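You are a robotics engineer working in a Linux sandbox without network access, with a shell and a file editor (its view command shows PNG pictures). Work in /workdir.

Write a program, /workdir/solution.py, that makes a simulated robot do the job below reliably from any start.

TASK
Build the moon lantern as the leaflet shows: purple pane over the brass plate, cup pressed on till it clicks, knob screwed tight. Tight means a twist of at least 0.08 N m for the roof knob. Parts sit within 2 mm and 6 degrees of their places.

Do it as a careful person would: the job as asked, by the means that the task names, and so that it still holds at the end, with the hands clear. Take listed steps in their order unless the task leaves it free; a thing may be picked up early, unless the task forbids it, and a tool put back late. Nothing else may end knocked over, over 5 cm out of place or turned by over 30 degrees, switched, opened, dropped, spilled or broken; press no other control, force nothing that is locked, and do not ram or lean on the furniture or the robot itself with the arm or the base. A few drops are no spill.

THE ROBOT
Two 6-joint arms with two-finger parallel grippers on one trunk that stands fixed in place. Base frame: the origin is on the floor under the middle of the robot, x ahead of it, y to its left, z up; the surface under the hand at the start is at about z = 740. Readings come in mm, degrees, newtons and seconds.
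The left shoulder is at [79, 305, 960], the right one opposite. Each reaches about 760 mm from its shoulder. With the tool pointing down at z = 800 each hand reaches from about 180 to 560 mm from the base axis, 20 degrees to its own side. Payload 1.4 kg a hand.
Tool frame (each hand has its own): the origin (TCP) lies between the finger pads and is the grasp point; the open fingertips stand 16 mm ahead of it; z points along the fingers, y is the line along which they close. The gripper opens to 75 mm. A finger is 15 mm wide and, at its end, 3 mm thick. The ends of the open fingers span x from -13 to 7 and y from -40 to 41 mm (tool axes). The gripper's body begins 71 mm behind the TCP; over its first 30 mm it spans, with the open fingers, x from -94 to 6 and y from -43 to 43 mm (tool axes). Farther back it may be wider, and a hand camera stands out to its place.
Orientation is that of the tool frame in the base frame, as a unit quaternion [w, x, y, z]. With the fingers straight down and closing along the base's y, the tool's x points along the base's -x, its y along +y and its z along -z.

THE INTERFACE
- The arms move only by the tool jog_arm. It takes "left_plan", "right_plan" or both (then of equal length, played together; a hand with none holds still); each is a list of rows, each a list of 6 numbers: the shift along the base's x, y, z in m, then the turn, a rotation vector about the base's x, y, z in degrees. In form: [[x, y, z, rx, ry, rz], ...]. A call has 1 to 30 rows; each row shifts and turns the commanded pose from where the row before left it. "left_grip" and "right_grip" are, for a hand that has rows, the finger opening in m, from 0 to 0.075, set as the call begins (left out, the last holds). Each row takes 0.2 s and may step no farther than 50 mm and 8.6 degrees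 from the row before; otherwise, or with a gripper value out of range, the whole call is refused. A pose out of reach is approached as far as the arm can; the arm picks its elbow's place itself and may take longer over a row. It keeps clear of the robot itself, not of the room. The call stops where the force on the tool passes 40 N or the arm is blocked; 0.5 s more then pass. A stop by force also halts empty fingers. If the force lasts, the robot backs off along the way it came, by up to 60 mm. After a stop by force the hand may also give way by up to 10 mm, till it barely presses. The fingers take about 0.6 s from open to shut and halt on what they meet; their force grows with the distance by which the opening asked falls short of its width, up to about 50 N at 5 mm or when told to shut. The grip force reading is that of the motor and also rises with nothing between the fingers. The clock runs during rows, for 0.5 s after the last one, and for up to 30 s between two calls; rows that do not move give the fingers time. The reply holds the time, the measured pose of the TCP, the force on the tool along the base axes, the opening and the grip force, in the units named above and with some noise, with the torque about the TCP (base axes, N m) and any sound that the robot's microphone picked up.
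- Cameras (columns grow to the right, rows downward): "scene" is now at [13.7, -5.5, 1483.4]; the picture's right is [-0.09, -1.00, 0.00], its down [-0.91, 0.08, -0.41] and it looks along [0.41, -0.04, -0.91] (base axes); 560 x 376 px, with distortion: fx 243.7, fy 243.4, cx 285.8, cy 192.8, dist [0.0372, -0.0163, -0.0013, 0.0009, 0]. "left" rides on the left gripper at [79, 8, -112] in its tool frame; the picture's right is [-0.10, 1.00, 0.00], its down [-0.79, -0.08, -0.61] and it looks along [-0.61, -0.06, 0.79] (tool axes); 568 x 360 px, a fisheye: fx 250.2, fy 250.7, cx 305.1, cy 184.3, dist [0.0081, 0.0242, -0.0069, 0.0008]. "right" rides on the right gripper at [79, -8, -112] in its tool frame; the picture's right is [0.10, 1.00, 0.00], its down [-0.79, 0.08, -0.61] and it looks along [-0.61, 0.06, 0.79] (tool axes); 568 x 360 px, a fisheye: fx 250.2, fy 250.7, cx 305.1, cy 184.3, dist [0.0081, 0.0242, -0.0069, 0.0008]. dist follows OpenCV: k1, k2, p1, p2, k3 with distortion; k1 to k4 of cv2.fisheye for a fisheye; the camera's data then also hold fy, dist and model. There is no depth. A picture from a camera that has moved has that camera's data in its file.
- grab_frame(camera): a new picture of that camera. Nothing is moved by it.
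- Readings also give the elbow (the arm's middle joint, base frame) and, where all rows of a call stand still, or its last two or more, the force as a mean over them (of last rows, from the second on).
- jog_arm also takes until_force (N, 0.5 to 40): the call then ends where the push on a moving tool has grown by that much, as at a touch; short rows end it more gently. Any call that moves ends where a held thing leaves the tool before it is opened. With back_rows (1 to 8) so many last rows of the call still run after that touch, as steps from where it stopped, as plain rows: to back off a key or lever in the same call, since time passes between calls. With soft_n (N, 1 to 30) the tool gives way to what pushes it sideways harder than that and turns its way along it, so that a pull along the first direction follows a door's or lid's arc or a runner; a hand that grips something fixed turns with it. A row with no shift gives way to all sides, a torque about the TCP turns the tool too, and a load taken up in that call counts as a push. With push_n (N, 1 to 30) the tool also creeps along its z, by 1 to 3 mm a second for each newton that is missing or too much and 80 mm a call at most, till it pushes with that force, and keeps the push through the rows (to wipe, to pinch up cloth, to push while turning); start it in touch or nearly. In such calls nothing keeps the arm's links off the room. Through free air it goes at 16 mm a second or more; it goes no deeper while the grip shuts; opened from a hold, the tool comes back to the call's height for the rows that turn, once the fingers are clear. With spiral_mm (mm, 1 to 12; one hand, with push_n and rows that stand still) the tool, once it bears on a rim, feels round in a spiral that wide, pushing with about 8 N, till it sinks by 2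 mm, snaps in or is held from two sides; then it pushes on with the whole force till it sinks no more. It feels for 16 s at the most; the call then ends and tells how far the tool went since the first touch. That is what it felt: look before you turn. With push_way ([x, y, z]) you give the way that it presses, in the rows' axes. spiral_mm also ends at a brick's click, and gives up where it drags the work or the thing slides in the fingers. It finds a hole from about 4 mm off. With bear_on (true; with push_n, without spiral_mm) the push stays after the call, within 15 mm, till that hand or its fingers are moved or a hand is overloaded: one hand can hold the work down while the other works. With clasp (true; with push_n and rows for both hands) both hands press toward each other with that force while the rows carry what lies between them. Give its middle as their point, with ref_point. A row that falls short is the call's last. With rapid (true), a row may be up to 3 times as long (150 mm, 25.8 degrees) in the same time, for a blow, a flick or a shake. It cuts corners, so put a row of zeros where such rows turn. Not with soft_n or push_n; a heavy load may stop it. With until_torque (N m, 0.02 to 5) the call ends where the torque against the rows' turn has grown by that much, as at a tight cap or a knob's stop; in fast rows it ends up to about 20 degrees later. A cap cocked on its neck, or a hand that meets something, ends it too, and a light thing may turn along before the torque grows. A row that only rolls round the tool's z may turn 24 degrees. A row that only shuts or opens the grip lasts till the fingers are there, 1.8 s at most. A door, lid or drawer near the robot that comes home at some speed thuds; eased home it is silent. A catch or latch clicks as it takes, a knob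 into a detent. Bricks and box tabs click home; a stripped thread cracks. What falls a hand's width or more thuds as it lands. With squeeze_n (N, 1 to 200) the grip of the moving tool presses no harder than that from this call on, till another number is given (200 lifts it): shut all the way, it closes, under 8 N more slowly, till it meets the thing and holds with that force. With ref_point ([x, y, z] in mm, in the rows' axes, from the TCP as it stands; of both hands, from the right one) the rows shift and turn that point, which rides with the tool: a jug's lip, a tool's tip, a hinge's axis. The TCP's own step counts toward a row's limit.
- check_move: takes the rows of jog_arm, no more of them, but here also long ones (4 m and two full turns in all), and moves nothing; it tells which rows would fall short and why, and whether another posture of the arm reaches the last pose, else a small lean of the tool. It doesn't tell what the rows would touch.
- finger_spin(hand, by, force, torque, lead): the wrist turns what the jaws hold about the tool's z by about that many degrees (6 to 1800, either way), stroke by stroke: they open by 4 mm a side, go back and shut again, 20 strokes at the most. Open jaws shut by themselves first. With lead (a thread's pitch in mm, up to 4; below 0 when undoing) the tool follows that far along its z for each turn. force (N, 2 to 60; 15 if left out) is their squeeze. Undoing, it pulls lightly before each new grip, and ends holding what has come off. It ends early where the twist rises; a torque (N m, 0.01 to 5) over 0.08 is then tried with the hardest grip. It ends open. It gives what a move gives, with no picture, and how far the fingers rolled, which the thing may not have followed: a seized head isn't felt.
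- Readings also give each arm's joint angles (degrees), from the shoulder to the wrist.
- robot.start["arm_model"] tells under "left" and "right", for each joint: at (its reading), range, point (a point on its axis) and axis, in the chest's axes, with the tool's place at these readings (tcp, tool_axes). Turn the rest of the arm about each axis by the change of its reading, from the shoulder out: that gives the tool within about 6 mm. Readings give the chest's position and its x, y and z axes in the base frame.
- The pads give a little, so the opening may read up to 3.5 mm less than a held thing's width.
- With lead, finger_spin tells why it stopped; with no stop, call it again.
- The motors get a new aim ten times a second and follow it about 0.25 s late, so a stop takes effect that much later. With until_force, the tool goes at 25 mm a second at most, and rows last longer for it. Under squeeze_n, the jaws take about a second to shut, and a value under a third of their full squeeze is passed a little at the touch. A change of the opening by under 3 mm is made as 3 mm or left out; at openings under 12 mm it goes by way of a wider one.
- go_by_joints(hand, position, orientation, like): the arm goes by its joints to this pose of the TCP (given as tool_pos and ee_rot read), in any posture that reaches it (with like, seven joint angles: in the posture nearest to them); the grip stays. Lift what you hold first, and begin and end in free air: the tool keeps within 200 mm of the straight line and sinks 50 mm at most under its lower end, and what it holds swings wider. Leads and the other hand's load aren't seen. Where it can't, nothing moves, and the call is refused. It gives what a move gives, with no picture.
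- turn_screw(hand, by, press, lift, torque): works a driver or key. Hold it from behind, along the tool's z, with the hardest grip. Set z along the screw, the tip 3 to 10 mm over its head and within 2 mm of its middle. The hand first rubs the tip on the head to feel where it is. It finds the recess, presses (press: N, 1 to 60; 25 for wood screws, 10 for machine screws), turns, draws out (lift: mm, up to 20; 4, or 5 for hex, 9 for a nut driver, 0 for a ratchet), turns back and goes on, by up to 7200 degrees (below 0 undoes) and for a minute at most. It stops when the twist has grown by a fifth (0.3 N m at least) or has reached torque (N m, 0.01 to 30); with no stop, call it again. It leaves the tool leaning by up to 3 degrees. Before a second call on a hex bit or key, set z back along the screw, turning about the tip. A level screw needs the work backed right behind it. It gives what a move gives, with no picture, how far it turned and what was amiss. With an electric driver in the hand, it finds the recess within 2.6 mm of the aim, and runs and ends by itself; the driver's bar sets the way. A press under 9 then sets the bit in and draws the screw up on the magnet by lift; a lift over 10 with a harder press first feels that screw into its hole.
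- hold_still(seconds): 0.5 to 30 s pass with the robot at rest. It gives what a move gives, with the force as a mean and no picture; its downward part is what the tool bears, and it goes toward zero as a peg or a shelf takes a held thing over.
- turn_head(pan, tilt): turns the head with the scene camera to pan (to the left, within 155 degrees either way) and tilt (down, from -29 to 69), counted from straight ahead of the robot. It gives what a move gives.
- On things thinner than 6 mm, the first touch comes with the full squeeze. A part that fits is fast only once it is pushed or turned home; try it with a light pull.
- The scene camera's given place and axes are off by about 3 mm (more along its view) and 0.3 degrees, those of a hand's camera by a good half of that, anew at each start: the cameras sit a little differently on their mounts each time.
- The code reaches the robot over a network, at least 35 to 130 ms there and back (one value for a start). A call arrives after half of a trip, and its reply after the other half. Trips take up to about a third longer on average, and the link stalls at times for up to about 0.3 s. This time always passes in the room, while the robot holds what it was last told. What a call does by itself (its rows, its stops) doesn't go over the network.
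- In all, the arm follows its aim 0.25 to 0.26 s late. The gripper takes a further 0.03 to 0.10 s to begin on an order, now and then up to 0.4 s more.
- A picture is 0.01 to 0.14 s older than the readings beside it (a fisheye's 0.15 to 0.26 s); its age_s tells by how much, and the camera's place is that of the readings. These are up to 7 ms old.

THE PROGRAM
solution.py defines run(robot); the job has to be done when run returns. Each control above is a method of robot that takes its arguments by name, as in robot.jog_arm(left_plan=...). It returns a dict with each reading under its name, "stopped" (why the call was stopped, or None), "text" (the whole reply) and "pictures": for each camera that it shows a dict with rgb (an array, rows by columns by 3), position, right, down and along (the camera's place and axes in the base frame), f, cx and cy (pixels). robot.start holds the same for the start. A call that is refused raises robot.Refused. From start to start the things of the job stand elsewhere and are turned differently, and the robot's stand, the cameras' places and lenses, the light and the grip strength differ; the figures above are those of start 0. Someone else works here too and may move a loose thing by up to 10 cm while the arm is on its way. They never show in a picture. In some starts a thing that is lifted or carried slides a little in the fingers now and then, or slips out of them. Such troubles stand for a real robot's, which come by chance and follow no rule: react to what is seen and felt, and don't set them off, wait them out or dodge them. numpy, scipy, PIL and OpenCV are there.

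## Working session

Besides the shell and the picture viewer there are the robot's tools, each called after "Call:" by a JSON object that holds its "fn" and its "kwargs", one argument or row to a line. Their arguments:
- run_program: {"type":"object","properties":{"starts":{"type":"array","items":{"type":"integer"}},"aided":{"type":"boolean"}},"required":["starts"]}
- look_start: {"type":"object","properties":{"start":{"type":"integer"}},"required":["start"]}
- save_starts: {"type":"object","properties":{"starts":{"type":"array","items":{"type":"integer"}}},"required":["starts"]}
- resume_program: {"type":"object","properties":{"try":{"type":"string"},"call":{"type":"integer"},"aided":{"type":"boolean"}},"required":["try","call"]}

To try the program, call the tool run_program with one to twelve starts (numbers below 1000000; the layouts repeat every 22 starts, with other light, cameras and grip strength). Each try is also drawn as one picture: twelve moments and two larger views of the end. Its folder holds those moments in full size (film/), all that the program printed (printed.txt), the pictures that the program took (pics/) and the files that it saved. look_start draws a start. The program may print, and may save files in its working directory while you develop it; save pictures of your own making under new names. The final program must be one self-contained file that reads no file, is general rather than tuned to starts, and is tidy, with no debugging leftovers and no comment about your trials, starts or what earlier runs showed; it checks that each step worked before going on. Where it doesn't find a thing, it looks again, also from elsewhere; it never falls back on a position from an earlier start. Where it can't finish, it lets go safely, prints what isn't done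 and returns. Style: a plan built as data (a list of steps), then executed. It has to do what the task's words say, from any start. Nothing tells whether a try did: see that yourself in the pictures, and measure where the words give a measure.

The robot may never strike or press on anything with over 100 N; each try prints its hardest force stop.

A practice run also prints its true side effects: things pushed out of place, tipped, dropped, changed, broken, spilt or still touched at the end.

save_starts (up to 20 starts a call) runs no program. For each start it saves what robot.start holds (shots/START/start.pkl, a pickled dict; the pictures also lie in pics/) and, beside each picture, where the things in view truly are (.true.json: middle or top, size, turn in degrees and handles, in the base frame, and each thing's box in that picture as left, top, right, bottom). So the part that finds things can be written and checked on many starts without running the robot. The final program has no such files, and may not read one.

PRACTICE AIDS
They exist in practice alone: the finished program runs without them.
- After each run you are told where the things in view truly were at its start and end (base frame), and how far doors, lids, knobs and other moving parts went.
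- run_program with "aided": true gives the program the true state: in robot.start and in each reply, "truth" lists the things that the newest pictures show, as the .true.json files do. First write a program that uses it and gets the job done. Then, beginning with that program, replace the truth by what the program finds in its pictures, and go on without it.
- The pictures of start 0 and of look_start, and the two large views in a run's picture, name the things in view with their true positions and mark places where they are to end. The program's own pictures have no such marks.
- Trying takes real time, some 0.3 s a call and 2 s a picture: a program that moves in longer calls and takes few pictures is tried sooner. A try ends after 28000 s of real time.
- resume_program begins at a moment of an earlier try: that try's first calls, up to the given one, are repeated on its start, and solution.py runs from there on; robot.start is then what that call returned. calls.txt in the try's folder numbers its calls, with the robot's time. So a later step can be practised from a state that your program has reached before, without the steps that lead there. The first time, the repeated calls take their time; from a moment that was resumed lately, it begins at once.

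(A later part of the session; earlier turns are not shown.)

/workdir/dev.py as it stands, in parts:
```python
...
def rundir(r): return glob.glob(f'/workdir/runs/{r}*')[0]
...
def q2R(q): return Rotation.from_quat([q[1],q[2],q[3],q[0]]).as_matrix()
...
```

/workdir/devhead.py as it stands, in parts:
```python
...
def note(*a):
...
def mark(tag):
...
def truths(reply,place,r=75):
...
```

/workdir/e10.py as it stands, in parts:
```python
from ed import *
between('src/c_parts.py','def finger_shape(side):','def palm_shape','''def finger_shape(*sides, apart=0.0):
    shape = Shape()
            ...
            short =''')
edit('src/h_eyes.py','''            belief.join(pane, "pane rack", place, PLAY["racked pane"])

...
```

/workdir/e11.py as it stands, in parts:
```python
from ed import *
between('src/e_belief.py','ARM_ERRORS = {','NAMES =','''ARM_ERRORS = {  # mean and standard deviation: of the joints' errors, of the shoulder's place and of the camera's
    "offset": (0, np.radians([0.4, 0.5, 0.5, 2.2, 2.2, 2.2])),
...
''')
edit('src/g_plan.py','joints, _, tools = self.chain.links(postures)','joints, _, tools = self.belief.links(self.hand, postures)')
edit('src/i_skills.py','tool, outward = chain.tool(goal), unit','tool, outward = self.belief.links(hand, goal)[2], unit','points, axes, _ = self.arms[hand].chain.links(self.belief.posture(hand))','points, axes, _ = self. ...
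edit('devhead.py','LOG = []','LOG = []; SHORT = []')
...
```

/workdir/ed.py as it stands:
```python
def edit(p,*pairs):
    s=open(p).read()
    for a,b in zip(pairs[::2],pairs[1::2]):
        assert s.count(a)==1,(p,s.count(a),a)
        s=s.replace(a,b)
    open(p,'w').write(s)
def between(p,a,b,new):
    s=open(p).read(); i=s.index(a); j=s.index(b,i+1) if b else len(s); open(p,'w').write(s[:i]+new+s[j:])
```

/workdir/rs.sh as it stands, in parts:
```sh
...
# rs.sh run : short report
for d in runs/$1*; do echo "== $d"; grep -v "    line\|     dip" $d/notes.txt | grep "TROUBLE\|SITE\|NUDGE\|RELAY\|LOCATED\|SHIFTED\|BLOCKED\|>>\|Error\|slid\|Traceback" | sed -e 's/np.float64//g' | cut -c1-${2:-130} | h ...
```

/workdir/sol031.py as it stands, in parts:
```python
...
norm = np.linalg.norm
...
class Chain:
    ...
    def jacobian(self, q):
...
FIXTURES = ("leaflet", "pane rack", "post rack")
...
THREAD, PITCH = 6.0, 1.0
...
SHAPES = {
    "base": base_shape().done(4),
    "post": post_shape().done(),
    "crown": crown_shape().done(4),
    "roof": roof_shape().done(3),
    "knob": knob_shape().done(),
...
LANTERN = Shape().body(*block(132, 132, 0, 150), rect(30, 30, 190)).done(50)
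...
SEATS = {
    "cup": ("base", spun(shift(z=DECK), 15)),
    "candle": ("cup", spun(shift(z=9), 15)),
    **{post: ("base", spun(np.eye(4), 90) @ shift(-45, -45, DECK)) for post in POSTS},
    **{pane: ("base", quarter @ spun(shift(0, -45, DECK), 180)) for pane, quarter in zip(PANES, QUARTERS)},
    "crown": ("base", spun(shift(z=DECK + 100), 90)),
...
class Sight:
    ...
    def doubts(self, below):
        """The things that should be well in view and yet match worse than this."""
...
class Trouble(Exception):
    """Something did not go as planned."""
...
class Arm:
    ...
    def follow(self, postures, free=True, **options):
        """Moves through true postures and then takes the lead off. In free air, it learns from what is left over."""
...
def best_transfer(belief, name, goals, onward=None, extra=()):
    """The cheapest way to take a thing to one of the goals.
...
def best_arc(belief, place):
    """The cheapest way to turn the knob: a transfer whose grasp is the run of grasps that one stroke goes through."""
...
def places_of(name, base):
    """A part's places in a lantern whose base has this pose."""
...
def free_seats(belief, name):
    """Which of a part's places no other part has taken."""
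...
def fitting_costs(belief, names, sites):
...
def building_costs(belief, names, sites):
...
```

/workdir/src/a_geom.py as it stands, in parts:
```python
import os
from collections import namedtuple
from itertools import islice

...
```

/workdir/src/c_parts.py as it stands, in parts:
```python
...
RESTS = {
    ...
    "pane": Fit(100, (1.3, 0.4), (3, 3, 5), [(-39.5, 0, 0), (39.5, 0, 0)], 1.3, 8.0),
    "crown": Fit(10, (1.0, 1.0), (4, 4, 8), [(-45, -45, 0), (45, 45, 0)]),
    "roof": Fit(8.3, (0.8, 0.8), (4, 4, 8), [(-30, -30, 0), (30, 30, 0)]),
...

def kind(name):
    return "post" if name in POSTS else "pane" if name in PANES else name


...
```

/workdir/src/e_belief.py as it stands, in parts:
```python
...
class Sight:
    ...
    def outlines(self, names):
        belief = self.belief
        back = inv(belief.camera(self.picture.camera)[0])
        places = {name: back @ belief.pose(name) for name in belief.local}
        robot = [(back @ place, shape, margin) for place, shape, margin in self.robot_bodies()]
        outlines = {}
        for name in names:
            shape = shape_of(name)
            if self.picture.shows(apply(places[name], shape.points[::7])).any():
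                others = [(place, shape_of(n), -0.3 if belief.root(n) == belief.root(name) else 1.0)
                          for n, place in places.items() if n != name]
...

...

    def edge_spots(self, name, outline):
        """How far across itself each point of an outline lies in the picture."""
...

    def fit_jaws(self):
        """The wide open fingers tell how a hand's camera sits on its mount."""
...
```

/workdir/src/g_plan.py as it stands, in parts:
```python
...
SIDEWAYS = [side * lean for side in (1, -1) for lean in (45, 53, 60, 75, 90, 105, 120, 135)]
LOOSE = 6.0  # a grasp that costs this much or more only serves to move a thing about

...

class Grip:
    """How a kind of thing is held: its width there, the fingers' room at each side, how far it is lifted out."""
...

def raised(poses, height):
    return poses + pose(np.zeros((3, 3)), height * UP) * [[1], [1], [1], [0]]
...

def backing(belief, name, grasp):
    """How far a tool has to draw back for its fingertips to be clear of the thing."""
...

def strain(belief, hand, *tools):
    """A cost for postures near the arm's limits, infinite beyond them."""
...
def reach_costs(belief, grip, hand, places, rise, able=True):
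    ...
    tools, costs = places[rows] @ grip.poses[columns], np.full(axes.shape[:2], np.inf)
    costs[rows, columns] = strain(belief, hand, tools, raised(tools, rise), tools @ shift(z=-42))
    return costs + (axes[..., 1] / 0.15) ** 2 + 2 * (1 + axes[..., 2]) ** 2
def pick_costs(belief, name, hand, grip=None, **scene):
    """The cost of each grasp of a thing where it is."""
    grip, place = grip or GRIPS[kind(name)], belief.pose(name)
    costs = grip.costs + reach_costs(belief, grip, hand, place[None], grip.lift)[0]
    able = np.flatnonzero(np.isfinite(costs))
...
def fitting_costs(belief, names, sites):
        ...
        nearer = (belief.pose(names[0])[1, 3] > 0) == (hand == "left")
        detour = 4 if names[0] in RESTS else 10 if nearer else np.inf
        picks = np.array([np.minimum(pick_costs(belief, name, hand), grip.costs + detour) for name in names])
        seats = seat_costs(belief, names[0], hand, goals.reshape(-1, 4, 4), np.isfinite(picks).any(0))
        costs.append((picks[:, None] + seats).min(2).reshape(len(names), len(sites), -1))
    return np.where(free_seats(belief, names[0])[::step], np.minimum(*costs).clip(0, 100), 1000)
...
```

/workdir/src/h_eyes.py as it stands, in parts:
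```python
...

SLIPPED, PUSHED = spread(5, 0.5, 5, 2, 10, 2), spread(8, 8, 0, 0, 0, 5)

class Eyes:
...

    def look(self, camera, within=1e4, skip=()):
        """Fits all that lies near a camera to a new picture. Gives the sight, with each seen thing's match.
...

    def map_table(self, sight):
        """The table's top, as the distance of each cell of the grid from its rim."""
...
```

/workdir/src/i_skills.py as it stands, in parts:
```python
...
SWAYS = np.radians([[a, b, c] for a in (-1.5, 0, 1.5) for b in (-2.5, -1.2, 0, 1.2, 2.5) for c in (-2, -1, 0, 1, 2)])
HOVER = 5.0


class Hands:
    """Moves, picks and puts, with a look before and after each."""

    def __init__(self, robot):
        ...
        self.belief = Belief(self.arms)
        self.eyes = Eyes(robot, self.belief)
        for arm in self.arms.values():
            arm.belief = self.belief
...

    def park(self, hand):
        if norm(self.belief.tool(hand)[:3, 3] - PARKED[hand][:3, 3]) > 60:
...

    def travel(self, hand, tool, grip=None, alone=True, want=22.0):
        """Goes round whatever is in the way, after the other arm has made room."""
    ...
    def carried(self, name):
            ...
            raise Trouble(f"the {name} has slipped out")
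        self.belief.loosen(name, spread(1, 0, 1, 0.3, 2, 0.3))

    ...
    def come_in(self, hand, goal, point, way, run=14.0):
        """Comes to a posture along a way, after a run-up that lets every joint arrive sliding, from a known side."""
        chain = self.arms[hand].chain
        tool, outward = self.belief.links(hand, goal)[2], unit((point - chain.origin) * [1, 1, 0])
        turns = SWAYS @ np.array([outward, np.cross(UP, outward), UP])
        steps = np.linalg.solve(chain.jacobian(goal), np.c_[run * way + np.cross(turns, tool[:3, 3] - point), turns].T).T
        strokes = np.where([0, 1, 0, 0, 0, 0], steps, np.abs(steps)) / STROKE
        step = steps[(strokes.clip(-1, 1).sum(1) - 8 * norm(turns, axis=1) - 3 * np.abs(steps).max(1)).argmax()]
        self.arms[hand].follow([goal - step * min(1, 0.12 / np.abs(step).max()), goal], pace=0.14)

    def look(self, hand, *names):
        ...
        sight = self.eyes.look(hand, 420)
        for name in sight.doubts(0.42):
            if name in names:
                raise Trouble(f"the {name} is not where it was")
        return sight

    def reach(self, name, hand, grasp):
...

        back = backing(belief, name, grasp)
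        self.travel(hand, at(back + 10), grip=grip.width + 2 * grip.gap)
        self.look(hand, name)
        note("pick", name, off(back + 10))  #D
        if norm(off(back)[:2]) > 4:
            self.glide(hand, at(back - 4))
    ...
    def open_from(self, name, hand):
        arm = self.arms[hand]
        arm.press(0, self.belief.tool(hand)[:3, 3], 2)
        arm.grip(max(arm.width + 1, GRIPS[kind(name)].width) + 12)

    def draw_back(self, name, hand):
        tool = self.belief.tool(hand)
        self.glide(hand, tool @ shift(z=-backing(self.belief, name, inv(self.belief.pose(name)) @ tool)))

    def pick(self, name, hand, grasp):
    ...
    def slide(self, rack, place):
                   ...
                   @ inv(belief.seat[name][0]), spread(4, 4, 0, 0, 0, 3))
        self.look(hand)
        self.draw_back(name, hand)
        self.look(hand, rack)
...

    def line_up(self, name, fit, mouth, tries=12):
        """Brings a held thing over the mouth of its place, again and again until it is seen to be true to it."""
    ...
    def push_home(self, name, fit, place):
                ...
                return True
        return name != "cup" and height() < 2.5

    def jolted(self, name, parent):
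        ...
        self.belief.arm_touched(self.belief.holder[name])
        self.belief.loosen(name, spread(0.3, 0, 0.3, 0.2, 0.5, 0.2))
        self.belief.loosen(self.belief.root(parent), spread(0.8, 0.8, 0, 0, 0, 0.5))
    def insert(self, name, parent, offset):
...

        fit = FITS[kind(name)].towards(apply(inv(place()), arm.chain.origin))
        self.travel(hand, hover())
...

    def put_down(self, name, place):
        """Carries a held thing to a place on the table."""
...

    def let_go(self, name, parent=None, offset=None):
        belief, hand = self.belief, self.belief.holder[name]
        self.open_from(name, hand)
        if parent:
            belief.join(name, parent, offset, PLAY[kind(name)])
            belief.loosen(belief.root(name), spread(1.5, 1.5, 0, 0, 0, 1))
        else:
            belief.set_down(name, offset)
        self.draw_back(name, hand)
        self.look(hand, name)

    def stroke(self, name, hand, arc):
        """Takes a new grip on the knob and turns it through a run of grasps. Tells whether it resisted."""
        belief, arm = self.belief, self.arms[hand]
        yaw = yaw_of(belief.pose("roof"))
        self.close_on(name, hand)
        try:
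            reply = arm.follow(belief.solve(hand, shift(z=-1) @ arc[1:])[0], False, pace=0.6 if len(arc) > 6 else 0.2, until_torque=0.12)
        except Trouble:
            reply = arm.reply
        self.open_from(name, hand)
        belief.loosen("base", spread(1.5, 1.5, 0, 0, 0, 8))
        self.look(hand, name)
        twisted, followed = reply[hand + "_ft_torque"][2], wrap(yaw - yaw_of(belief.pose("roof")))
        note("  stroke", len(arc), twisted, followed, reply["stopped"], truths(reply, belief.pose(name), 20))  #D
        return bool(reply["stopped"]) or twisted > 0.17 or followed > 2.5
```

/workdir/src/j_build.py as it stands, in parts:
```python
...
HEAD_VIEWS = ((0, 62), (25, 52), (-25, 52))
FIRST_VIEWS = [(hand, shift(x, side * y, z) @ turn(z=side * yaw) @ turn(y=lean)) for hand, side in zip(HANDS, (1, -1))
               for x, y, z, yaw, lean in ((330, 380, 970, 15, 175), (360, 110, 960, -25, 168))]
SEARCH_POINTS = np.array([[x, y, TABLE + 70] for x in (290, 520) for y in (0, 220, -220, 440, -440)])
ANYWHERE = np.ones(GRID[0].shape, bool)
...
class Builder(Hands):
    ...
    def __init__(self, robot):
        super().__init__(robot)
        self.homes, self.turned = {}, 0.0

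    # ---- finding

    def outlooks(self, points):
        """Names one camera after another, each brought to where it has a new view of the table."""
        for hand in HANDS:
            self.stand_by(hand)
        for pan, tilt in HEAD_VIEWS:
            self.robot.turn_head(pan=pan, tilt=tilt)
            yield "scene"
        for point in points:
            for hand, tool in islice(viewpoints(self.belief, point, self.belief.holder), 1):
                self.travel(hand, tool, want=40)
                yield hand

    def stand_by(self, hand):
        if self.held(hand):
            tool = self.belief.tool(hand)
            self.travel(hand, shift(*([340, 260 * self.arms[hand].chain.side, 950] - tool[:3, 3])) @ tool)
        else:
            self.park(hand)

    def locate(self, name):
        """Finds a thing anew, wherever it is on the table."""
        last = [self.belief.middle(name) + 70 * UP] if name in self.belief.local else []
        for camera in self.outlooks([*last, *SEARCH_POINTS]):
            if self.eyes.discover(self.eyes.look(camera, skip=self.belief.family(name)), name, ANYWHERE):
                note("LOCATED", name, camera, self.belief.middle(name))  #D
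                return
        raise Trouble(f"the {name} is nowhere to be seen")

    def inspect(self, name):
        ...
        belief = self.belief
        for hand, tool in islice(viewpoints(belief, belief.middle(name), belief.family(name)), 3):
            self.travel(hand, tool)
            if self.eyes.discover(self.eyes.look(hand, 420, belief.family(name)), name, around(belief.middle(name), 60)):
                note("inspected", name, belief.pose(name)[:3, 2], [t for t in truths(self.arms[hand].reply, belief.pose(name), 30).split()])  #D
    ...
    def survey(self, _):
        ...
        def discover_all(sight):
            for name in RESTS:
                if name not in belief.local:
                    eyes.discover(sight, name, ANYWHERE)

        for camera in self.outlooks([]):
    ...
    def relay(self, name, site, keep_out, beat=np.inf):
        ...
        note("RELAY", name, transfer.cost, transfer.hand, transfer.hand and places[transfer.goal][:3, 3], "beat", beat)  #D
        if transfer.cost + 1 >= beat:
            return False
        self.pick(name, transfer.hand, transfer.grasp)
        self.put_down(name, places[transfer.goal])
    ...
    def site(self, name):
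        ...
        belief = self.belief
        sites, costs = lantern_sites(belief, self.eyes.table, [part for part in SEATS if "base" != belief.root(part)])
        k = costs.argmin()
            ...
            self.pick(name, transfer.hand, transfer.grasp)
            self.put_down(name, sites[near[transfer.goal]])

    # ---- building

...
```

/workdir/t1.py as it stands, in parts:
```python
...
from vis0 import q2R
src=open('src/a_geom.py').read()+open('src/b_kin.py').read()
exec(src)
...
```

```bash
cd /workdir && for s in 37 41 42; do echo == $s; grep "stroke" runs/031_start$s/notes.txt | sed 's/np.float64//g' | awk '{print $1,$3,$4,$5,substr($6,1,5),$(NF-3),$NF}' | tail -7; done; grep -n "PLAN post" -A3 runs/031_start38/notes.txt | sed 's/np.float64//g' | cut -c1-150 | head -24; grep "SITE" runs/031*/notes.txt | cut -c1-150
```

```text
== 37
[465] 22 0.08 -0.06 None base(325,-134,754/-6/0) knob(325,-133,942/-49/0)
[474] 22 0.07 -0.38 None base(325,-134,754/-6/0) knob(325,-133,942/103/0)
[483] 22 0.06 -0.08 None base(325,-133,754/-6/0) knob(324,-132,941/-106/0)
[492] 22 0.07 -0.01 None base(325,-133,754/-6/0) knob(324,-133,940/45/0)
[501] 22 0.12 0.06 None base(325,-133,754/-6/0) knob(324,-131,940/-164/1)
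[507] 4 -0.06 0.31 stopp base(325,-133,754/-6/0) knob(325,-133,940/-168/0)
[512] 4 -0.04 0.03 stopp base(325,-133,754/-6/0) knob(325,-135,940/177/1)
== 41
[553] 12 0.02 -0.11 None base(330,-69,754/-90/0) knob(330,-68,940/69/0)
[560] 12 0.06 0.06 None base(330,-69,754/-90/0) knob(331,-68,940/-40/0)
[567] 12 0.04 -0.1 None base(330,-69,754/-90/0) knob(331,-68,940/-147/0)
[575] 5 0.03 0.14 None base(330,-69,754/-90/0) knob(330,-68,940/173/0)
[581] 4 0.08 -0.13 None base(330,-69,754/-90/0) knob(330,-68,940/145/0)
[587] 4 0.0 0.27 stopp base(330,-69,754/-90/0) knob(329,-68,940/122/0)
[593] 4 -0.02 -0.12 stopp base(330,-69,754/-90/0) knob(330,-68,940/120/0)
== 42
[522] 22 0.03 0.01 None base(300,-55,754/-125/0) knob(299,-53,942/76/1)
[532] 22 0.02 0.01 None base(300,-55,754/-125/0) knob(299,-53,942/-133/1)
[541] 22 0.02 -0.04 None base(300,-55,754/-125/0) knob(299,-53,941/18/1)
[550] 22 0.04 -0.01 None base(300,-55,754/-125/0) knob(299,-52,941/169/1)
[556] 4 0.01 0.62 stopp base(300,-55,754/-125/0) knob(299,-55,940/157/1)
[562] 4 0.01 -0.21 None base(300,-55,754/-125/0) knob(300,-55,940/128/0)
[568] 4 -0.03 0.24 stopp base(300,-55,754/-125/0) knob(299,-55,940/108/0)
67:[92] PLAN post 1 2.05 left 20.0
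68-[92] travel left [544.0,245.0,897.0] 2 0
69-[94] pick post 1 [1.4,3.9,2.4]
70-[99]   at [-1.1,-0.1,-0.5]
--
93:[122] PLAN post 4 inf None None
94-[122] NUDGE post rack 1.69 [37.2,-7.8,0.0,0.0,0.0,-11.9]
95-[122] travel left [542.0,183.0,886.0] 2 0
96-[124] pick post 2 [-1.2,5.5,3.3]
--
101:[144] PLAN post 4 5.79 right 50.0
102-[144] travel left [130.0,560.0,1000.0] 2 0
103-[145] travel right [559.0,26.0,863.0] 2 0
104-[148] pick post 4 [3.3,5.0,3.1]
--
217:[253] PLAN post 2 inf None None
218-[253] NUDGE post rack 5.7 [-28.4,-16.6,-0.0,0.0,0.0,3.8]
219-[253] travel right [130.0,-560.0,1000.0] 1 0
220-[254] travel left [549.0,150.0,886.0] 2 0
--
225:[274] PLAN post 2 inf None None
226-[274] NUDGE post rack 0.0 [-0.0,-0.0,0.0,-0.0,0.0,-0.0]
227-[274] TROUBLE the post 2 is out of reach 
228-[276] travel left [130.0,560.0,1000.0] 1 0
runs/031_start33/notes.txt:[42] SITE 247.15 27.25 [375.0,10.0,740.0] 96.38
runs/031_start36/notes.txt:[63] SITE 24.21 23.89 [315.0,-50.0,740.0] 90.59
runs/031_start37/notes.txt:[37] SITE 35.05 22.78 [330.0,-130.0,740.0] -6.14
runs/031_start38/notes.txt:[46] SITE 338.97 34.53 [405.0,-50.0,740.0] -86.05
runs/031_start41/notes.txt:[37] SITE 34.22 20.85 [330.0,-70.0,740.0] -89.78
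runs/031_start42/notes.txt:[39] SITE 20.9 20.26 [300.0,-50.0,740.0] -124.39
```

```bash
cd /workdir && cat > t36.py <<'E'
# in-hand pose of a held post from truth: tilt of post vs tool pitch reading
from dev import *
L=pickle.load(open(rundir(sys.argv[1])+'/log.pkl','rb')); hd={'l':'left','r':'right'}[sys.argv[4]]
for c,n,kw,r in L[int(sys.argv[2])-1:int(sys.argv[3])]:
    if 'time_s' not in r or n!='jog_arm': continue
    p=np.array(r[hd+'_tool_pos']); R=q2R(r[hd+'_ee_rot'])
    T=sorted([t for t in r.get('truth',[]) if 'post' in t['name'] and 'holder' not in t['name']],key=lambda t:norm(np.array(t['centre'])-p))[:1]
    print(c,len(kw.get(hd+'_plan',[])),'lean %.1f'%(180-np.degrees(np.arccos(R[2,2]))),'w',r[hd+'_width'],[(np.round(np.array(t['centre'])-p).astype(int).tolist(),t['centre'][2],t['yaw'],t['tilt']) for t in T])
E
python t36.py 031_start38 150 200 r; sed -n 104,135p runs/031_start38/notes.txt | sed 's/np.float64//g' | cut -c1-110
```

```text
151 11 lean 50.4 w 37.6 [([6, 1, -22], 809.0, 8.0, 0)]
153 20 lean 49.7 w 37.6 [([-1, 0, -10], 809.0, 8.0, 0)]
155 1 lean 49.8 w 19.4 [([-2, -1, -10], 809.0, 8.0, 1)]
156 11 lean 50.0 w 19.4 [([-2, -1, -10], 837.0, 8.0, 1)]
158 30 lean 48.0 w 19.4 [([-1, -1, -9], 840.0, 94.0, 3)]
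159 1 lean 48.0 w 19.4 [([-1, -2, -8], 840.0, 94.0, 3)]
161 17 lean 47.3 w 19.4 [([0, -1, -8], 828.0, 94.0, 4)]
163 8 lean 47.2 w 19.4 [([0, -2, -7], 823.0, 94.0, 4)]
164 8 lean 47.2 w 19.4 [([0, -2, -7], 823.0, 94.0, 4)]
165 10 lean 47.3 w 19.4 [([0, -2, -8], 842.0, 94.0, 3)]
166 15 lean 46.9 w 19.4 [([-1, -2, -8], 826.0, 94.0, 4)]
168 8 lean 46.7 w 19.4 [([0, -2, -7], 823.0, 94.0, 4)]
169 8 lean 46.7 w 19.4 [([0, -2, -7], 823.0, 94.0, 4)]
170 10 lean 46.8 w 19.4 [([0, -2, -8], 845.0, 94.0, 4)]
171 16 lean 46.2 w 19.4 [([-1, -2, -8], 826.0, 94.0, 5)]
173 19 lean 45.8 w 19.4 [([-1, -2, -8], 829.0, 94.0, 5)]
174 18 lean 45.8 w 19.4 [([0, -2, -8], 828.0, 94.0, 5)]
175 18 lean 45.9 w 19.4 [([-1, -2, -8], 828.0, 94.0, 5)]
176 18 lean 46.0 w 19.4 [([0, -2, -8], 828.0, 94.0, 5)]
178 8 lean 45.6 w 19.4 [([0, -2, -7], 823.0, 94.0, 5)]
179 8 lean 45.7 w 19.4 [([0, -2, -8], 822.0, 94.0, 5)]
180 10 lean 45.9 w 19.4 [([0, -2, -8], 844.0, 94.0, 5)]
181 15 lean 45.6 w 19.4 [([-1, -2, -8], 828.0, 94.0, 5)]
183 8 lean 45.4 w 19.4 [([0, -2, -7], 823.0, 94.0, 5)]
184 8 lean 45.4 w 19.4 [([0, -2, -7], 823.0, 94.0, 5)]
185 10 lean 45.7 w 19.4 [([0, -3, -8], 844.0, 93.0, 5)]
186 15 lean 45.3 w 19.4 [([0, -2, -8], 828.0, 93.0, 5)]
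188 8 lean 45.2 w 19.4 [([0, -2, -8], 822.0, 94.0, 6)]
189 8 lean 45.2 w 19.4 [([0, -2, -8], 822.0, 94.0, 6)]
190 10 lean 45.5 w 19.4 [([0, -2, -8], 843.0, 93.0, 5)]
191 15 lean 45.0 w 19.4 [([-1, -2, -8], 826.0, 94.0, 6)]
193 19 lean 44.9 w 19.4 [([0, -2, -7], 829.0, 93.0, 6)]
195 8 lean 44.7 w 19.4 [([0, -2, -8], 822.0, 94.0, 6)]
196 8 lean 44.7 w 19.4 [([0, -2, -8], 822.0, 94.0, 6)]
197 10 lean 45.0 w 19.4 [([0, -2, -8], 844.0, 93.0, 6)]
198 17 lean 44.8 w 19.4 [([-1, -1, -8], 828.0, 94.0, 6)]
200 8 lean 44.5 w 19.4 [([-1, -2, -8], 822.0, 94.0, 6)]
[148] pick post 4 [3.3,5.0,3.1]
[153]   at [1.1,-0.9,0.7]
[155]   width 19.4
[157] travel right [453.0,-92.0,850.0] 2 0
[160]      low: cup 0.49(0.8)
[161]     line [[-0.3,-0.4]] [5.0]
[162]      low: cup 0.55(0.8)
[162]     line [[-0.2,-0.5]] [5.0]
[163]      dip [[0.2,-0.4]] [-1.1]
[164]      dip [[0.3,-0.7]] [-1.2]
[164]    BLOCKED
[166]     line [[-1.1,-0.1]] [3.5]
[167]      low: cup 0.53(0.8)
[167]     line [[0.3,0.2]] [3.2]
[168]      dip [[1.2,0.3]] [-1.4]
[169]      dip [[1.2,0.3]] [-1.4]
[169]    BLOCKED
[171]     line [[-1.1,1.7]] [3.4]
[172]      low: cup 0.50(0.8)
[172]     line [[-0.7,1.6]] [3.2]
[173]     line [[-0.9,-0.9]] [5.8]
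[174]     line [[0.1,-1.8]] [4.4]
[175]     line [[0.6,-1.2]] [5.0]
[176]     line [[-0.1,-0.2]] [5.0]
[177]      low: cup 0.54(0.8)
[177]     line [[-0.4,-0.7]] [5.1]
[178]      dip [[-0.4,-0.7]] [-1.2]
[179]      dip [[-0.6,-0.7]] [-1.4]
[179]    BLOCKED
[181]     line [[-0.9,-0.5]] [5.1]
[182]      low: cup 0.48(0.8)
[182]     line [[-0.3,-0.4]] [4.8]
```

```bash
cd /workdir && cp -r src bak/src_1500 && cat > e12.py <<'E'
from ed import *
# ---- eyes
between('src/h_eyes.py','    def look(self, camera','    def map_table','''    def look(self, camera, within=1e4, skip=(), doubted=()):
        """Fits all that lies near a camera to a new picture. Gives the sight, with each seen thing's match.

        What matches badly may have been pushed, have slid in the fingers or sit askew: it is looked for more widely."""
        belief, sight = self.belief, self.sight(camera)
        eye = belief.camera(camera)[0][:3, 3]
        names = [n for n in belief.local if n not in ("leaflet", *skip) and norm(belief.pose(n)[:3, 3] - eye) < within]
        before = belief.copy()
        sight.matches = sight.fit(names)
        for name in [*sorted({belief.root(name) for name in sight.matches}), *doubted]:
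            was = sight.agreement(name)
            if was is None or was > 0.6:
                continue
            after = belief.copy()
            belief.restore(before)
            belief.loosen(name, ASKEW if name in belief.parent else SLID if name in belief.holder else PUSHED)
            loosened, matches = belief.copy(), sight.fit(names)
            if (sight.agreement(name, matches) or 0) > max(was + 0.1, 0.66):
                note("     SHIFTED", name, was, sight.agreement(name, matches))  #D
                before, sight.matches = loosened, matches
            else:
                belief.restore(after)
        if sight.matches.get("base", 0) > 0.6:
            self.find_plate(sight)
        return sight

''')
edit('src/h_eyes.py','SLIPPED, PUSHED = spread(5, 0.5, 5, 2, 10, 2), spread(8, 8, 0, 0, 0, 5)','PUSHED, SLID, ASKEW = spread(8, 8, 0, 0, 0, 5), spread(4, 0.3, 4, 1, 6, 1), spread(3, 3, 5, 4, 4, 3)')
between('src/e_belief.py','    def edge_spots','    def fit_jaws','')
# ---- parts
edit('src/c_parts.py','''    "crown": Fit(10,''','''    "racked pane": Fit(15.5, (1.5, 0.8), (3, 3, 5), [(-39.5, 0, 0), (39.5, 0, 0)]),
    "crown": Fit(10,''','''def kind(name):
    return "post" if name in POSTS else "pane" if name in PANES else name
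''','''def kind(name, parent=None):
    return "racked pane" if parent == "pane rack" else "post" if name in POSTS else "pane" if name in PANES else name
''')
# ---- plan
between('src/g_plan.py','class Grip:','def raised','''def backing(skin, grasp):
    """How far a tool has to draw back for its fingertips to be clear of the points of a thing."""
    points = apply(inv(grasp), skin)
    return float(26 - points[(points[:, 0] > -30) & (points[:, 0] < 16), 2].min())


class Grip:
    """How a thing is held: its width there, the fingers' room at each side, how far it is lifted out."""

    def __init__(self, skin, width, gap, lift, options):
        self.width, self.gap, self.lift = width, gap, lift
        self.poses, self.costs = map(np.array, zip(*options))
        self.firm = (self.costs < LOOSE) & (self.poses[:, 2, 2] < 0.1)
        self.approaches = np.array([grasp @ shift(z=-backing(skin, grasp) - STAND_OFF) for grasp in self.poses])


GRIPS = {
    "cup": Grip(SKINS["cup"], 44, 14, 15, grasps(heights(19, 22, step=10), ROUND)),
    "base": Grip(SKINS["cup"] + DECK * UP, 44, 14, 15, grasps(heights(DECK + 19, DECK + 22, step=10), ROUND)),
    "candle": Grip(SKINS["candle"], 36.5, 14, 15, grasps(heights(36, 44, step=10), ROUND)),
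    "post": Grip(SKINS[POSTS[0]], 20, 9, 26, grasps(heights(58, 72, 88, step=30), SQUARE)),
    "pane": Grip(SKINS[PANES[0]], 4, 11, 30, grasps(heights(82, 76, 88, step=20), (0, 180))),
    "crown": Grip(SKINS["crown"], 30, 11, 15, grasps([(quarter @ shift(y=-45) @ point, cost) for quarter in QUARTERS
                                                      for point, cost in heights(18, 20, step=6)], (0, 180))),
    "roof": Grip(SKINS["roof"], 27.7, 12, 15, grasps(heights(52, 55, step=10), SQUARE)),
    "knob": Grip(SKINS["knob"], 28, 12, 15, grasps(heights(13, step=1), range(0, 360, 30), [0] + SIDEWAYS, 7) + grasps(
        [(shift(z=15) @ turn(x=a), LOOSE + abs(a) / 40) for a in (-80, -50, -25, 25, 50, 80)], (0, 180), SIDEWAYS, 7)),
}
HANDLES = {kind(name): Grip(SKINS[name], GRIPS[kind(name)].width, GRIPS[kind(name)].gap, 0, grasps(heights(50, 65, step=30), turns))
           for name, turns in ((POSTS[0], SQUARE), (PANES[0], (0, 180)))}


''')
between('src/g_plan.py','def backing(belief','def strain','')
edit('src/g_plan.py','LOOSE = 6.0 ','STAND_OFF = 8.0\nLOOSE = 6.0 ',
'strain(belief, hand, tools, raised(tools, rise), tools @ shift(z=-42))','strain(belief, hand, tools, raised(tools, rise), places[rows] @ grip.approaches[columns])',
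'''    """The cost of each grasp of a thing where it is."""
    grip, place = grip or GRIPS[kind(name)], belief.pose(name)
''','''    """The cost of each grasp of a thing where it is. A loaded hand has only the grasp that it has."""
    grip, place = grip or GRIPS[kind(name)], belief.pose(name)
    if name in belief.holder or hand in belief.holder.values():
        unlike = norm((grip.poses - inv(place) @ belief.tool(hand)) * [60, 60, 60, 1], axis=(1, 2))
        return np.where((unlike == unlike.min()) & (belief.holder.get(name) == hand), grip.costs, np.inf)
''',
'''        detour = 4 if names[0] in RESTS else 10 if nearer else np.inf
        picks = np.array([np.minimum(pick_costs(belief, name, hand), grip.costs + detour) for name in names])
''','''        detour = 4 if names[0] in RESTS else 10 if nearer else np.inf
        picks = np.array([np.minimum(pick_costs(belief, name, hand), grip.costs + detour + 20 * (name in belief.holder))
                          for name in names])
''')
# ---- skills
p='src/i_skills.py'
edit(p,'''SWAYS =''','''WAITING = {hand: shift(330, side * 380, 970) @ turn(z=side * 15) @ turn(y=175) for hand, side in zip(HANDS, (1, -1))}
SWAYS =''','''HOVER = 5.0
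''','''HOVER = 5.0
# Where to aim in turn when a part does not go in: along the camera's view, where it errs most, and across it.
PROBES = np.array([(0, 0), (0, 0), (1.5, 0), (-1.5, 0), (0, 1.2), (0, -1.2), (3, 0), (-3, 0),
                   (1.5, 1.2), (-1.5, -1.2), (-1.5, 1.2), (1.5, -1.2), (4.5, 0), (-4.5, 0)])
''','''        self.eyes = Eyes(robot, self.belief)
''','''        self.eyes, self.taken_from = Eyes(robot, self.belief), {}
''')
between(p,'    def park(self','    def travel','''    def parked(self, hand):
        return norm((self.belief.tool(hand) - (WAITING if self.held(hand) else PARKED)[hand])[:3, 3]) < 60

    def park(self, hand):
        """An empty hand waits beside the table, a loaded one over it."""
        if not self.parked(hand):
            self.travel(hand, (WAITING if self.held(hand) else PARKED)[hand], alone=False)

''')
edit(p,'self.belief.loosen(name, spread(1, 0, 1, 0.3, 2, 0.3))','self.belief.loosen(name, spread(0.15, 0, 0.15, 0.05, 0.3, 0.05))',
'''        for name in sight.doubts(0.42):
            if name in names:
                raise Trouble(f"the {name} is not where it was")
        return sight
''','''        for name in names:
            if (sight.agreement(name) or 1) < SEEN:
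                raise Trouble(f"the {name} is not where it was")
''','''        back = backing(belief, name, grasp)
        self.travel(hand, at(back + 10), grip=grip.width + 2 * grip.gap)
        self.look(hand, name)
        note("pick", name, off(back + 10))  #D
''','''        back = backing(skin_of(belief, name), grasp)
        self.travel(hand, at(back + STAND_OFF), grip=grip.width + 2 * grip.gap)
        self.look(hand, name)
        note("pick", name, off(back + STAND_OFF))  #D
''','''        self.glide(hand, tool @ shift(z=-backing(self.belief, name, inv(self.belief.pose(name)) @ tool)))
''','''        self.glide(hand, tool @ shift(z=-backing(skin_of(self.belief, name), inv(self.belief.pose(name)) @ tool)))
''','''        belief = self.belief
        self.reach(name, hand, grasp)
        self.close_on(name, hand)
        belief.take(name, hand, grasp)
''','''        belief = self.belief
        if name in belief.holder:
            return
        self.reach(name, hand, grasp)
        self.close_on(name, hand)
        self.taken_from[name] = (belief.parent[name], belief.seat[name][0]) if name in belief.parent else belief.pose(name)
        belief.take(name, hand, grasp)
''','    def line_up(self, name, fit, mouth, tries=12):','    def line_up(self, name, parent, fit, mouth, tries=12):',
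'''                self.look(hand)
                if true(attempt):''','''                self.look(hand, belief.root(parent))
                if true(attempt):''',
'return name != "cup" and height() < 2.5','return name != "cup" and height() < min(0.45 * fit.entry, 8)',
'self.belief.loosen(name, spread(0.3, 0, 0.3, 0.2, 0.5, 0.2))','self.belief.loosen(name, spread(0.1, 0, 0.1, 0.05, 0.15, 0.05))')
between(p,'        fit = FITS[kind(name)].towards','    def put_down','''        fit = FITS[kind(name, parent)].towards(apply(inv(place()), arm.chain.origin))
        self.travel(hand, hover())
        self.look(hand, name, belief.root(parent))
        view = unit((belief.tool(hand)[:3, 0] @ place()[:3, :3])[:2])
        for along, across in PROBES:
            aside = fit.within * (along * view + across * view[::-1] * [-1, 1])
            self.line_up(name, parent, fit, mouth)
            if self.dip(name, fit, mouth()) and self.push_home(name, fit, place()):
                self.let_go(name, parent, offset)
                note("   after", truths(arm.reply, place()))  #D
                return
            note("   BLOCKED", along, across, truths(arm.reply, place(), 25))  #D
            self.glide(hand, hover(), free=False)
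            self.jolted(name, parent)
        raise Trouble(f"the {name} does not go in")

''')
between(p,'    def let_go','',"""    def let_go(self, name, parent=None, offset=None):
        belief, hand = self.belief, self.belief.holder[name]
        self.open_from(name, hand)
        if parent:
            belief.join(name, parent, offset, PLAY[kind(name, parent)])
            belief.loosen(belief.root(name), spread(1.5, 1.5, 0, 0, 0, 1))
        else:
            belief.set_down(name, offset)
        self.draw_back(name, hand)
        self.confirm(name, hand)

    def confirm(self, name, hand):
        \"\"\"Looks whether a thing has stayed where it was let go, if need be from elsewhere too.\"\"\"
        belief = self.belief
        views = islice(viewpoints(belief, belief.middle(name), belief.family(name)), 2)
        while hand:
            agreement = self.eyes.look(hand, 420, doubted=[name] * (name in belief.parent)).agreement(name)
            note("   confirm", name, agreement)  #D
            if (agreement or 0) > SEEN:
                return
            hand, tool = next(views, (None, None))
            if hand:
                self.travel(hand, tool)
        if agreement is not None:
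            belief.forget(name)
            raise Trouble(f"the {name} has not stayed in its place")

    def stroke(self, name, hand, arc, **options):
        \"\"\"Takes a new grip on the knob and turns it through a run of grasps. Tells how far the lantern turned along.\"\"\"
        belief, arm = self.belief, self.arms[hand]
        yaw = yaw_of(belief.pose("roof"))
        self.close_on(name, hand)
        with suppress(Trouble):
            arm.follow(belief.solve(hand, shift(z=-1) @ arc[1:])[0], False, **options)
        reply = arm.reply  #D
        self.open_from(name, hand)
        belief.loosen("base", spread(1.5, 1.5, 0, 0, 0, 8))
        self.look(hand, name)
        note("  stroke", len(arc), reply[hand + "_ft_torque"][2], wrap(yaw - yaw_of(belief.pose("roof"))), (reply["stopped"] or "-")[:4], (inv(belief.pose("roof")) @ belief.pose(name))[2, 3] - CHIMNEY, truths(reply, belief.pose(name), 20))  #D
        return wrap(yaw - yaw_of(belief.pose("roof")))
""")
edit('src/a_geom.py','from collections import namedtuple\n','from collections import Counter, namedtuple\nfrom contextlib import suppress\n')
edit('src/h_eyes.py','PUSHED, SLID, ASKEW =','SEEN = 0.42  # a thing that matches a picture worse than this is not there\nPUSHED, SLID, ASKEW =')
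E
python e12.py
```

```text
(no output)
```

```bash
cd /workdir && cat > e13.py <<'E'
from ed import *
p='src/i_skills.py'
between(p,'    def confirm','    def stroke','''    def views_of(self, name, count):
        """Names one hand after another, each brought to where it has a new close view of a thing."""
        for hand, tool in islice(viewpoints(self.belief, self.belief.middle(name), self.belief.family(name)), count):
            self.travel(hand, tool)
            yield hand

    def confirm(self, name, hand):
        """Looks whether a thing has stayed where it was let go, if need be from elsewhere too."""
        misses = 0
        for camera in chain([hand], self.views_of(name, 2)):
            agreement = self.eyes.look(camera, 420, doubted=[name] * (name in self.belief.parent)).agreement(name)
            note("   confirm", name, agreement)  #D
            if (agreement or 0) > SEEN:
                return
            misses += agreement is not None
        if misses > 1:
            self.belief.forget(name)
            raise Trouble(f"the {name} has not stayed in its place")

''')
edit(p,'''        chain = self.arms[hand].chain
        tool, outward = self.belief.links(hand, goal)[2], unit((point - chain.origin) * [1, 1, 0])
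''','''        arm = self.arms[hand]
        tool, outward = self.belief.links(hand, goal)[2], unit((point - arm.chain.origin) * [1, 1, 0])
''','np.linalg.solve(chain.jacobian(goal)','np.linalg.solve(arm.chain.jacobian(goal)','self.arms[hand].follow([goal - step *','arm.follow([goal - step *')
edit('src/a_geom.py','from itertools import islice','from itertools import chain, islice')
p='src/j_build.py'
edit(p,'''FIRST_VIEWS = [(hand, shift(x, side * y, z) @ turn(z=side * yaw) @ turn(y=lean)) for hand, side in zip(HANDS, (1, -1))
               for x, y, z, yaw, lean in ((330, 380, 970, 15, 175), (360, 110, 960, -25, 168))]
''','''FIRST_VIEWS = [(hand, tool) for hand, side in zip(HANDS, (1, -1))
               for tool in (WAITING[hand], shift(360, side * 110, 960) @ turn(z=-side * 25) @ turn(y=168))]
''','''        self.homes, self.turned = {}, 0.0
''','''        self.homes, self.turned = {}, 0.0
        self.surveyed, self.chosen_site, self.resisted = False, None, False

    # ---- what has been achieved

    def has_survey(self, _):
        return self.surveyed

    def knows(self, name):
        return name in self.belief.local

    def is_seated(self, name):
        belief, parent = self.belief, SEATS[name][0]
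        if name not in belief.local or belief.parent.get(name) != parent:
            return False
        error = untwist(inv(belief.pose(parent) @ belief.seat[name][0]) @ belief.pose(name))
        return norm(error[:3]) < 3 and np.degrees(norm(error[3:])) < 6

    def has_posts(self, count):
        return sum(map(self.is_seated, POSTS)) >= count

    def is_sited(self, name):
        return self.has_posts(1) or (self.chosen_site is not None and self.knows(name) and name not in self.belief.holder
                                     and norm((self.belief.pose(name) - self.chosen_site)[:2, 3]) < 30)

    def is_tight(self, name):
        return self.resisted and self.is_seated(name)

    def is_clear(self, _):
        return not self.belief.holder and all(map(self.parked, HANDS))
''','''            self.stand_by(hand)
        for pan''','''            self.park(hand)
        for pan''')
between(p,'    def stand_by','    def locate','')
between(p,'        for hand, tool in islice(viewpoints(belief, belief.middle(name), belief.family(name)), 3):','            if self.eyes.discover(self.eyes.look(hand, 420','''        for hand in self.views_of(name, 3):
''')
edit(p,'''        for name in RESTS:
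            if name not in belief.local and name != "leaflet":
                self.locate(name)
''','''        self.surveyed = True
''','''        if transfer.cost + 1 >= beat:
            return False
''','''        if transfer.cost + 1 >= beat:
            return False
''','''            self.put_down(name, sites[near[transfer.goal]])
''','''            self.put_down(name, sites[near[transfer.goal]])
        self.chosen_site = sites[k]
''','''[part for part in SEATS if "base" != belief.root(part)])''','''[part for part in SEATS if not self.is_seated(part)])''')
between(p,'    # ---- building','','''    def put_back(self, name):
        """Frees a hand: a loose part is put on free table, any other where it was taken from."""
        if name not in RESTS:
            self.insert(name, *self.taken_from[name])
        elif name == "base" or not self.relay(name, self.belief.pose("base"), [(self.belief.pose("base"), LANTERN)]):
            self.put_down(name, self.taken_from[name])

    # ---- building

    def seats_for(self, name):
        """A part's free places. A post is given the socket that leaves good ones for the others."""
        belief, offsets = self.belief, SEATS[name][1]
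        if name not in POSTS:
            return offsets[free_seats(belief, name)]
        posts = [name] + [post for post in POSTS if post != name and belief.parent.get(post) == "post rack"]
        return offsets[linear_sum_assignment(fitting_costs(belief, posts, belief.pose("base")[None])[:, 0])[1][:1]]

    def fetch(self, name):
        """Takes a part up in a grasp that suits one of its places, and gives that place."""
        belief = self.belief
        for _ in range(5):
            if name == "knob" and name not in belief.parent:
                self.inspect(name)
            offsets, base = self.seats_for(name), belief.pose("base")
            transfer = best_transfer(belief, name, belief.pose(SEATS[name][0]) @ offsets)
            note("PLAN", name, transfer.cost, transfer.hand, transfer.hand and 180 - tilt_of(transfer.grasp))  #D
            if name in belief.holder and not transfer.hand:
                self.put_back(name)
                continue
            if belief.parent.get(name) in FIXTURES:
                mates = belief.children(belief.parent[name])
                dear = transfer.cost > 10 or building_costs(belief, mates, base[None])[0] > 9 + 1.5 * len(mates)
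                if dear and self.nudge(name):
                    continue
            elif name in RESTS and transfer.cost > LOOSE:
                if self.relay(name, base, [(base, LANTERN)], transfer.cost) or not transfer.hand and self.nudge(name):
                    continue
            if transfer.hand:
                self.pick(name, transfer.hand, transfer.grasp)
                return offsets[transfer.goal]
            break
        raise Trouble(f"the {name} is out of reach")

    def mount(self, name):
        if not self.knows(name):
            raise Trouble(f"the {name} is lost")
        self.insert(name, SEATS[name][0], self.fetch(name))

    def raise_post(self, _):
        """Of the posts that are left, sets the one whose socket the others would hem in most."""
        belief, sockets = self.belief, places_of(POSTS[0], self.belief.pose("base"))

        def urgency(post):
            if not self.knows(post) or belief.parent.get(post) != "post rack":
                return np.inf
            goals = belief.pose("base") @ self.seats_for(post)
            others = [(socket, SHAPES["post"]) for socket in sockets if norm(socket - goals[0]) > 10]
            return min(best_transfer(belief, post, goals, extra=others).cost, 100) - min(best_transfer(belief, post, goals).cost, 50)

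        self.mount(max((post for post in POSTS if not self.is_seated(post)), key=urgency))

    def tighten(self, name):
        """Turns the knob down in long strokes, then in short ones until the whole lantern turns along or the fingers slip.

        Either takes several times the twist that is asked for."""
        belief = self.belief
        cost, hand, arc, _ = best_arc(belief, shift(*belief.pose(name)[:3, 3]))
        if not hand:
            raise Trouble("the knob is out of reach")
        note("ARC", cost, hand, len(arc))  #D
        self.reach(name, hand, inv(belief.pose(name)) @ shift(*belief.pose(name)[:3, 3]) @ arc[0])
        at, followed, left = 0, 0.0, 360 * THREAD / PITCH - self.turned
        while followed < 6 and left > -240:
            count = int(np.clip(left / 10, 3, len(arc) - 1))
            first = min(at, len(arc) - 1 - count)
            tools = shift(*belief.pose(name)[:3, 3]) @ arc
            if first < at:
                self.arms[hand].follow(belief.solve(hand, tools[first:at][::-1])[0], pace=0.9)
            if norm((belief.tool(hand) - tools[first])[:3, 3]) > 3.5:
                self.come_in(hand, self.posture(hand, tools[first]), tools[first][:3, 3], -UP, 10)
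            options = {"pace": 0.6, "until_torque": 0.2} if count > 5 else {"pace": 0.2}
            along = self.stroke(name, hand, tools[first:first + count + 1], **options)
            at = int(norm((tools - belief.tool(hand))[:, :3, :3], axis=(1, 2)).argmin())
            self.turned += 10 * (at - first)
            left = 360 * THREAD / PITCH - self.turned
            followed += along * (left < 360 and along > 1.5)
            belief.join(name, "roof", shift(z=CHIMNEY + PITCH * max(left, 0) / 360), PLAY[name])
        note("TIGHT", followed, left)  #D
        self.resisted = True
        self.draw_back(name, hand)
        self.confirm(name, hand)

    def finish(self, _):
        for hand in HANDS:
            self.park(hand)

    # ---- after a trouble

    def back_off(self, hand):
        """Gets a hand clear of what it was working on, as far as it can go straight back."""
        arm, name, tool = self.arms[hand], self.held(hand), self.belief.tool(hand)
        if name and not self.holds(name, hand):
            self.belief.forget(name)
        if not self.held(hand) and arm.reply[hand + "_gripper_force"] > 3:
            arm.grip(min(arm.width + 16, 75))
        for share in (1, 0.6, 0.3) * (not self.parked(hand)):
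            with suppress(Trouble):
                return self.glide(hand, shift(z=25 * share) @ tool if self.held(hand) else tool @ shift(z=-45 * share), free=False)

    def recover(self):
        """Gets the hands clear, finds again whatever is not seen where it was, and puts down what may rest on the table."""
        belief = self.belief
        for hand in HANDS:
            self.back_off(hand)
        camera = next(self.outlooks([]))
        roots = [name for name in RESTS if name in belief.local and name not in ("leaflet", *belief.parent, *belief.holder)]
        for name in roots:
            belief.loosen(name, spread(2, 2, 0, 0, 0, 1))
        sight = self.eyes.look(camera)
        note("RECOVER", {n: round(float(sight.agreement(n) or -1), 2) for n in roots}, self.suspect)  #D
        for name in roots:
            if (sight.agreement(name) or 1) < 0.55 or name == self.suspect:
                self.locate(name)
        self.suspect = None
        for name in map(self.held, HANDS):
            if name in RESTS:
                self.put_back(name)

    def give_up(self):
        """Sets down what the hands hold and takes them away."""
        for hand in HANDS:
            with suppress(Trouble, self.robot.Refused):
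                self.back_off(hand)
                if self.held(hand):
                    self.put_back(self.held(hand))
            with suppress(Trouble, self.robot.Refused):
                if self.held(hand):
                    self.lay_down(self.held(hand))
                self.park(hand)


Step = namedtuple("Step", "words action done subject")
PLAN = [
    Step("look over the table", Builder.survey, Builder.has_survey, None),
    *[Step(f"find the {name}", Builder.locate, Builder.knows, name) for name in RESTS if name != "leaflet"],
    Step("press the cup on", Builder.mount, Builder.is_seated, "cup"),
    Step("bring the base within reach", Builder.site, Builder.is_sited, "base"),
    Step("set the candle in", Builder.mount, Builder.is_seated, "candle"),
    *[Step(f"raise post {count} of 4", Builder.raise_post, Builder.has_posts, count) for count in (1, 2, 3, 4)],
    *[Step(f"slide the {name} pane in", Builder.mount, Builder.is_seated, name) for name in ("purple", "orange", "yellow", "teal")],
    *[Step(f"put the {name} on", Builder.mount, Builder.is_seated, name) for name in ("crown", "roof", "knob")],
    Step("screw the knob tight", Builder.tighten, Builder.is_tight, "knob"),
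    Step("take the hands away", Builder.finish, Builder.is_clear, None),
]
ATTEMPTS = 9  # for each step, counting the recoveries


def carry_out(builder, plan):
    """Always works on the first step that is not done. Gives the steps that are left when one will not succeed."""
    attempts, troubled = Counter(), False
    while True:
        undone = [step for step in plan if not step.done(builder, step.subject)]
        if not undone or attempts[undone[0]] == ATTEMPTS:
            return undone
        step = undone[0]
        attempts[step] += 1
        try:
            if troubled:
                builder.recover()
            else:
                step.action(builder, step.subject)
            troubled = False
            mark(step.words)  #D
        except (Trouble, builder.robot.Refused) as trouble:
            note("TROUBLE", trouble, truths(builder.arms["left"].reply, np.eye(4), 0))  #D
            print(f"Trying to {step.words}: {trouble}.")
            troubled = True


def run(robot):
    builder = Builder(robot)
    undone = carry_out(builder, PLAN)
    if undone:
        builder.give_up()
    print("Not done: " + "; ".join(step.words for step in undone) + "." if undone else "The lantern is built.")
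''')
p='src/i_skills.py'
edit(p,'self.eyes, self.taken_from = Eyes(robot, self.belief), {}','self.eyes, self.taken_from, self.suspect = Eyes(robot, self.belief), {}, None',
'''            if (sight.agreement(name) or 1) < SEEN:
''','''            if (sight.agreement(name) or 1) < SEEN:
                self.suspect = self.belief.root(name)
''')
E
python e13.py
```

```text
(no output)
```

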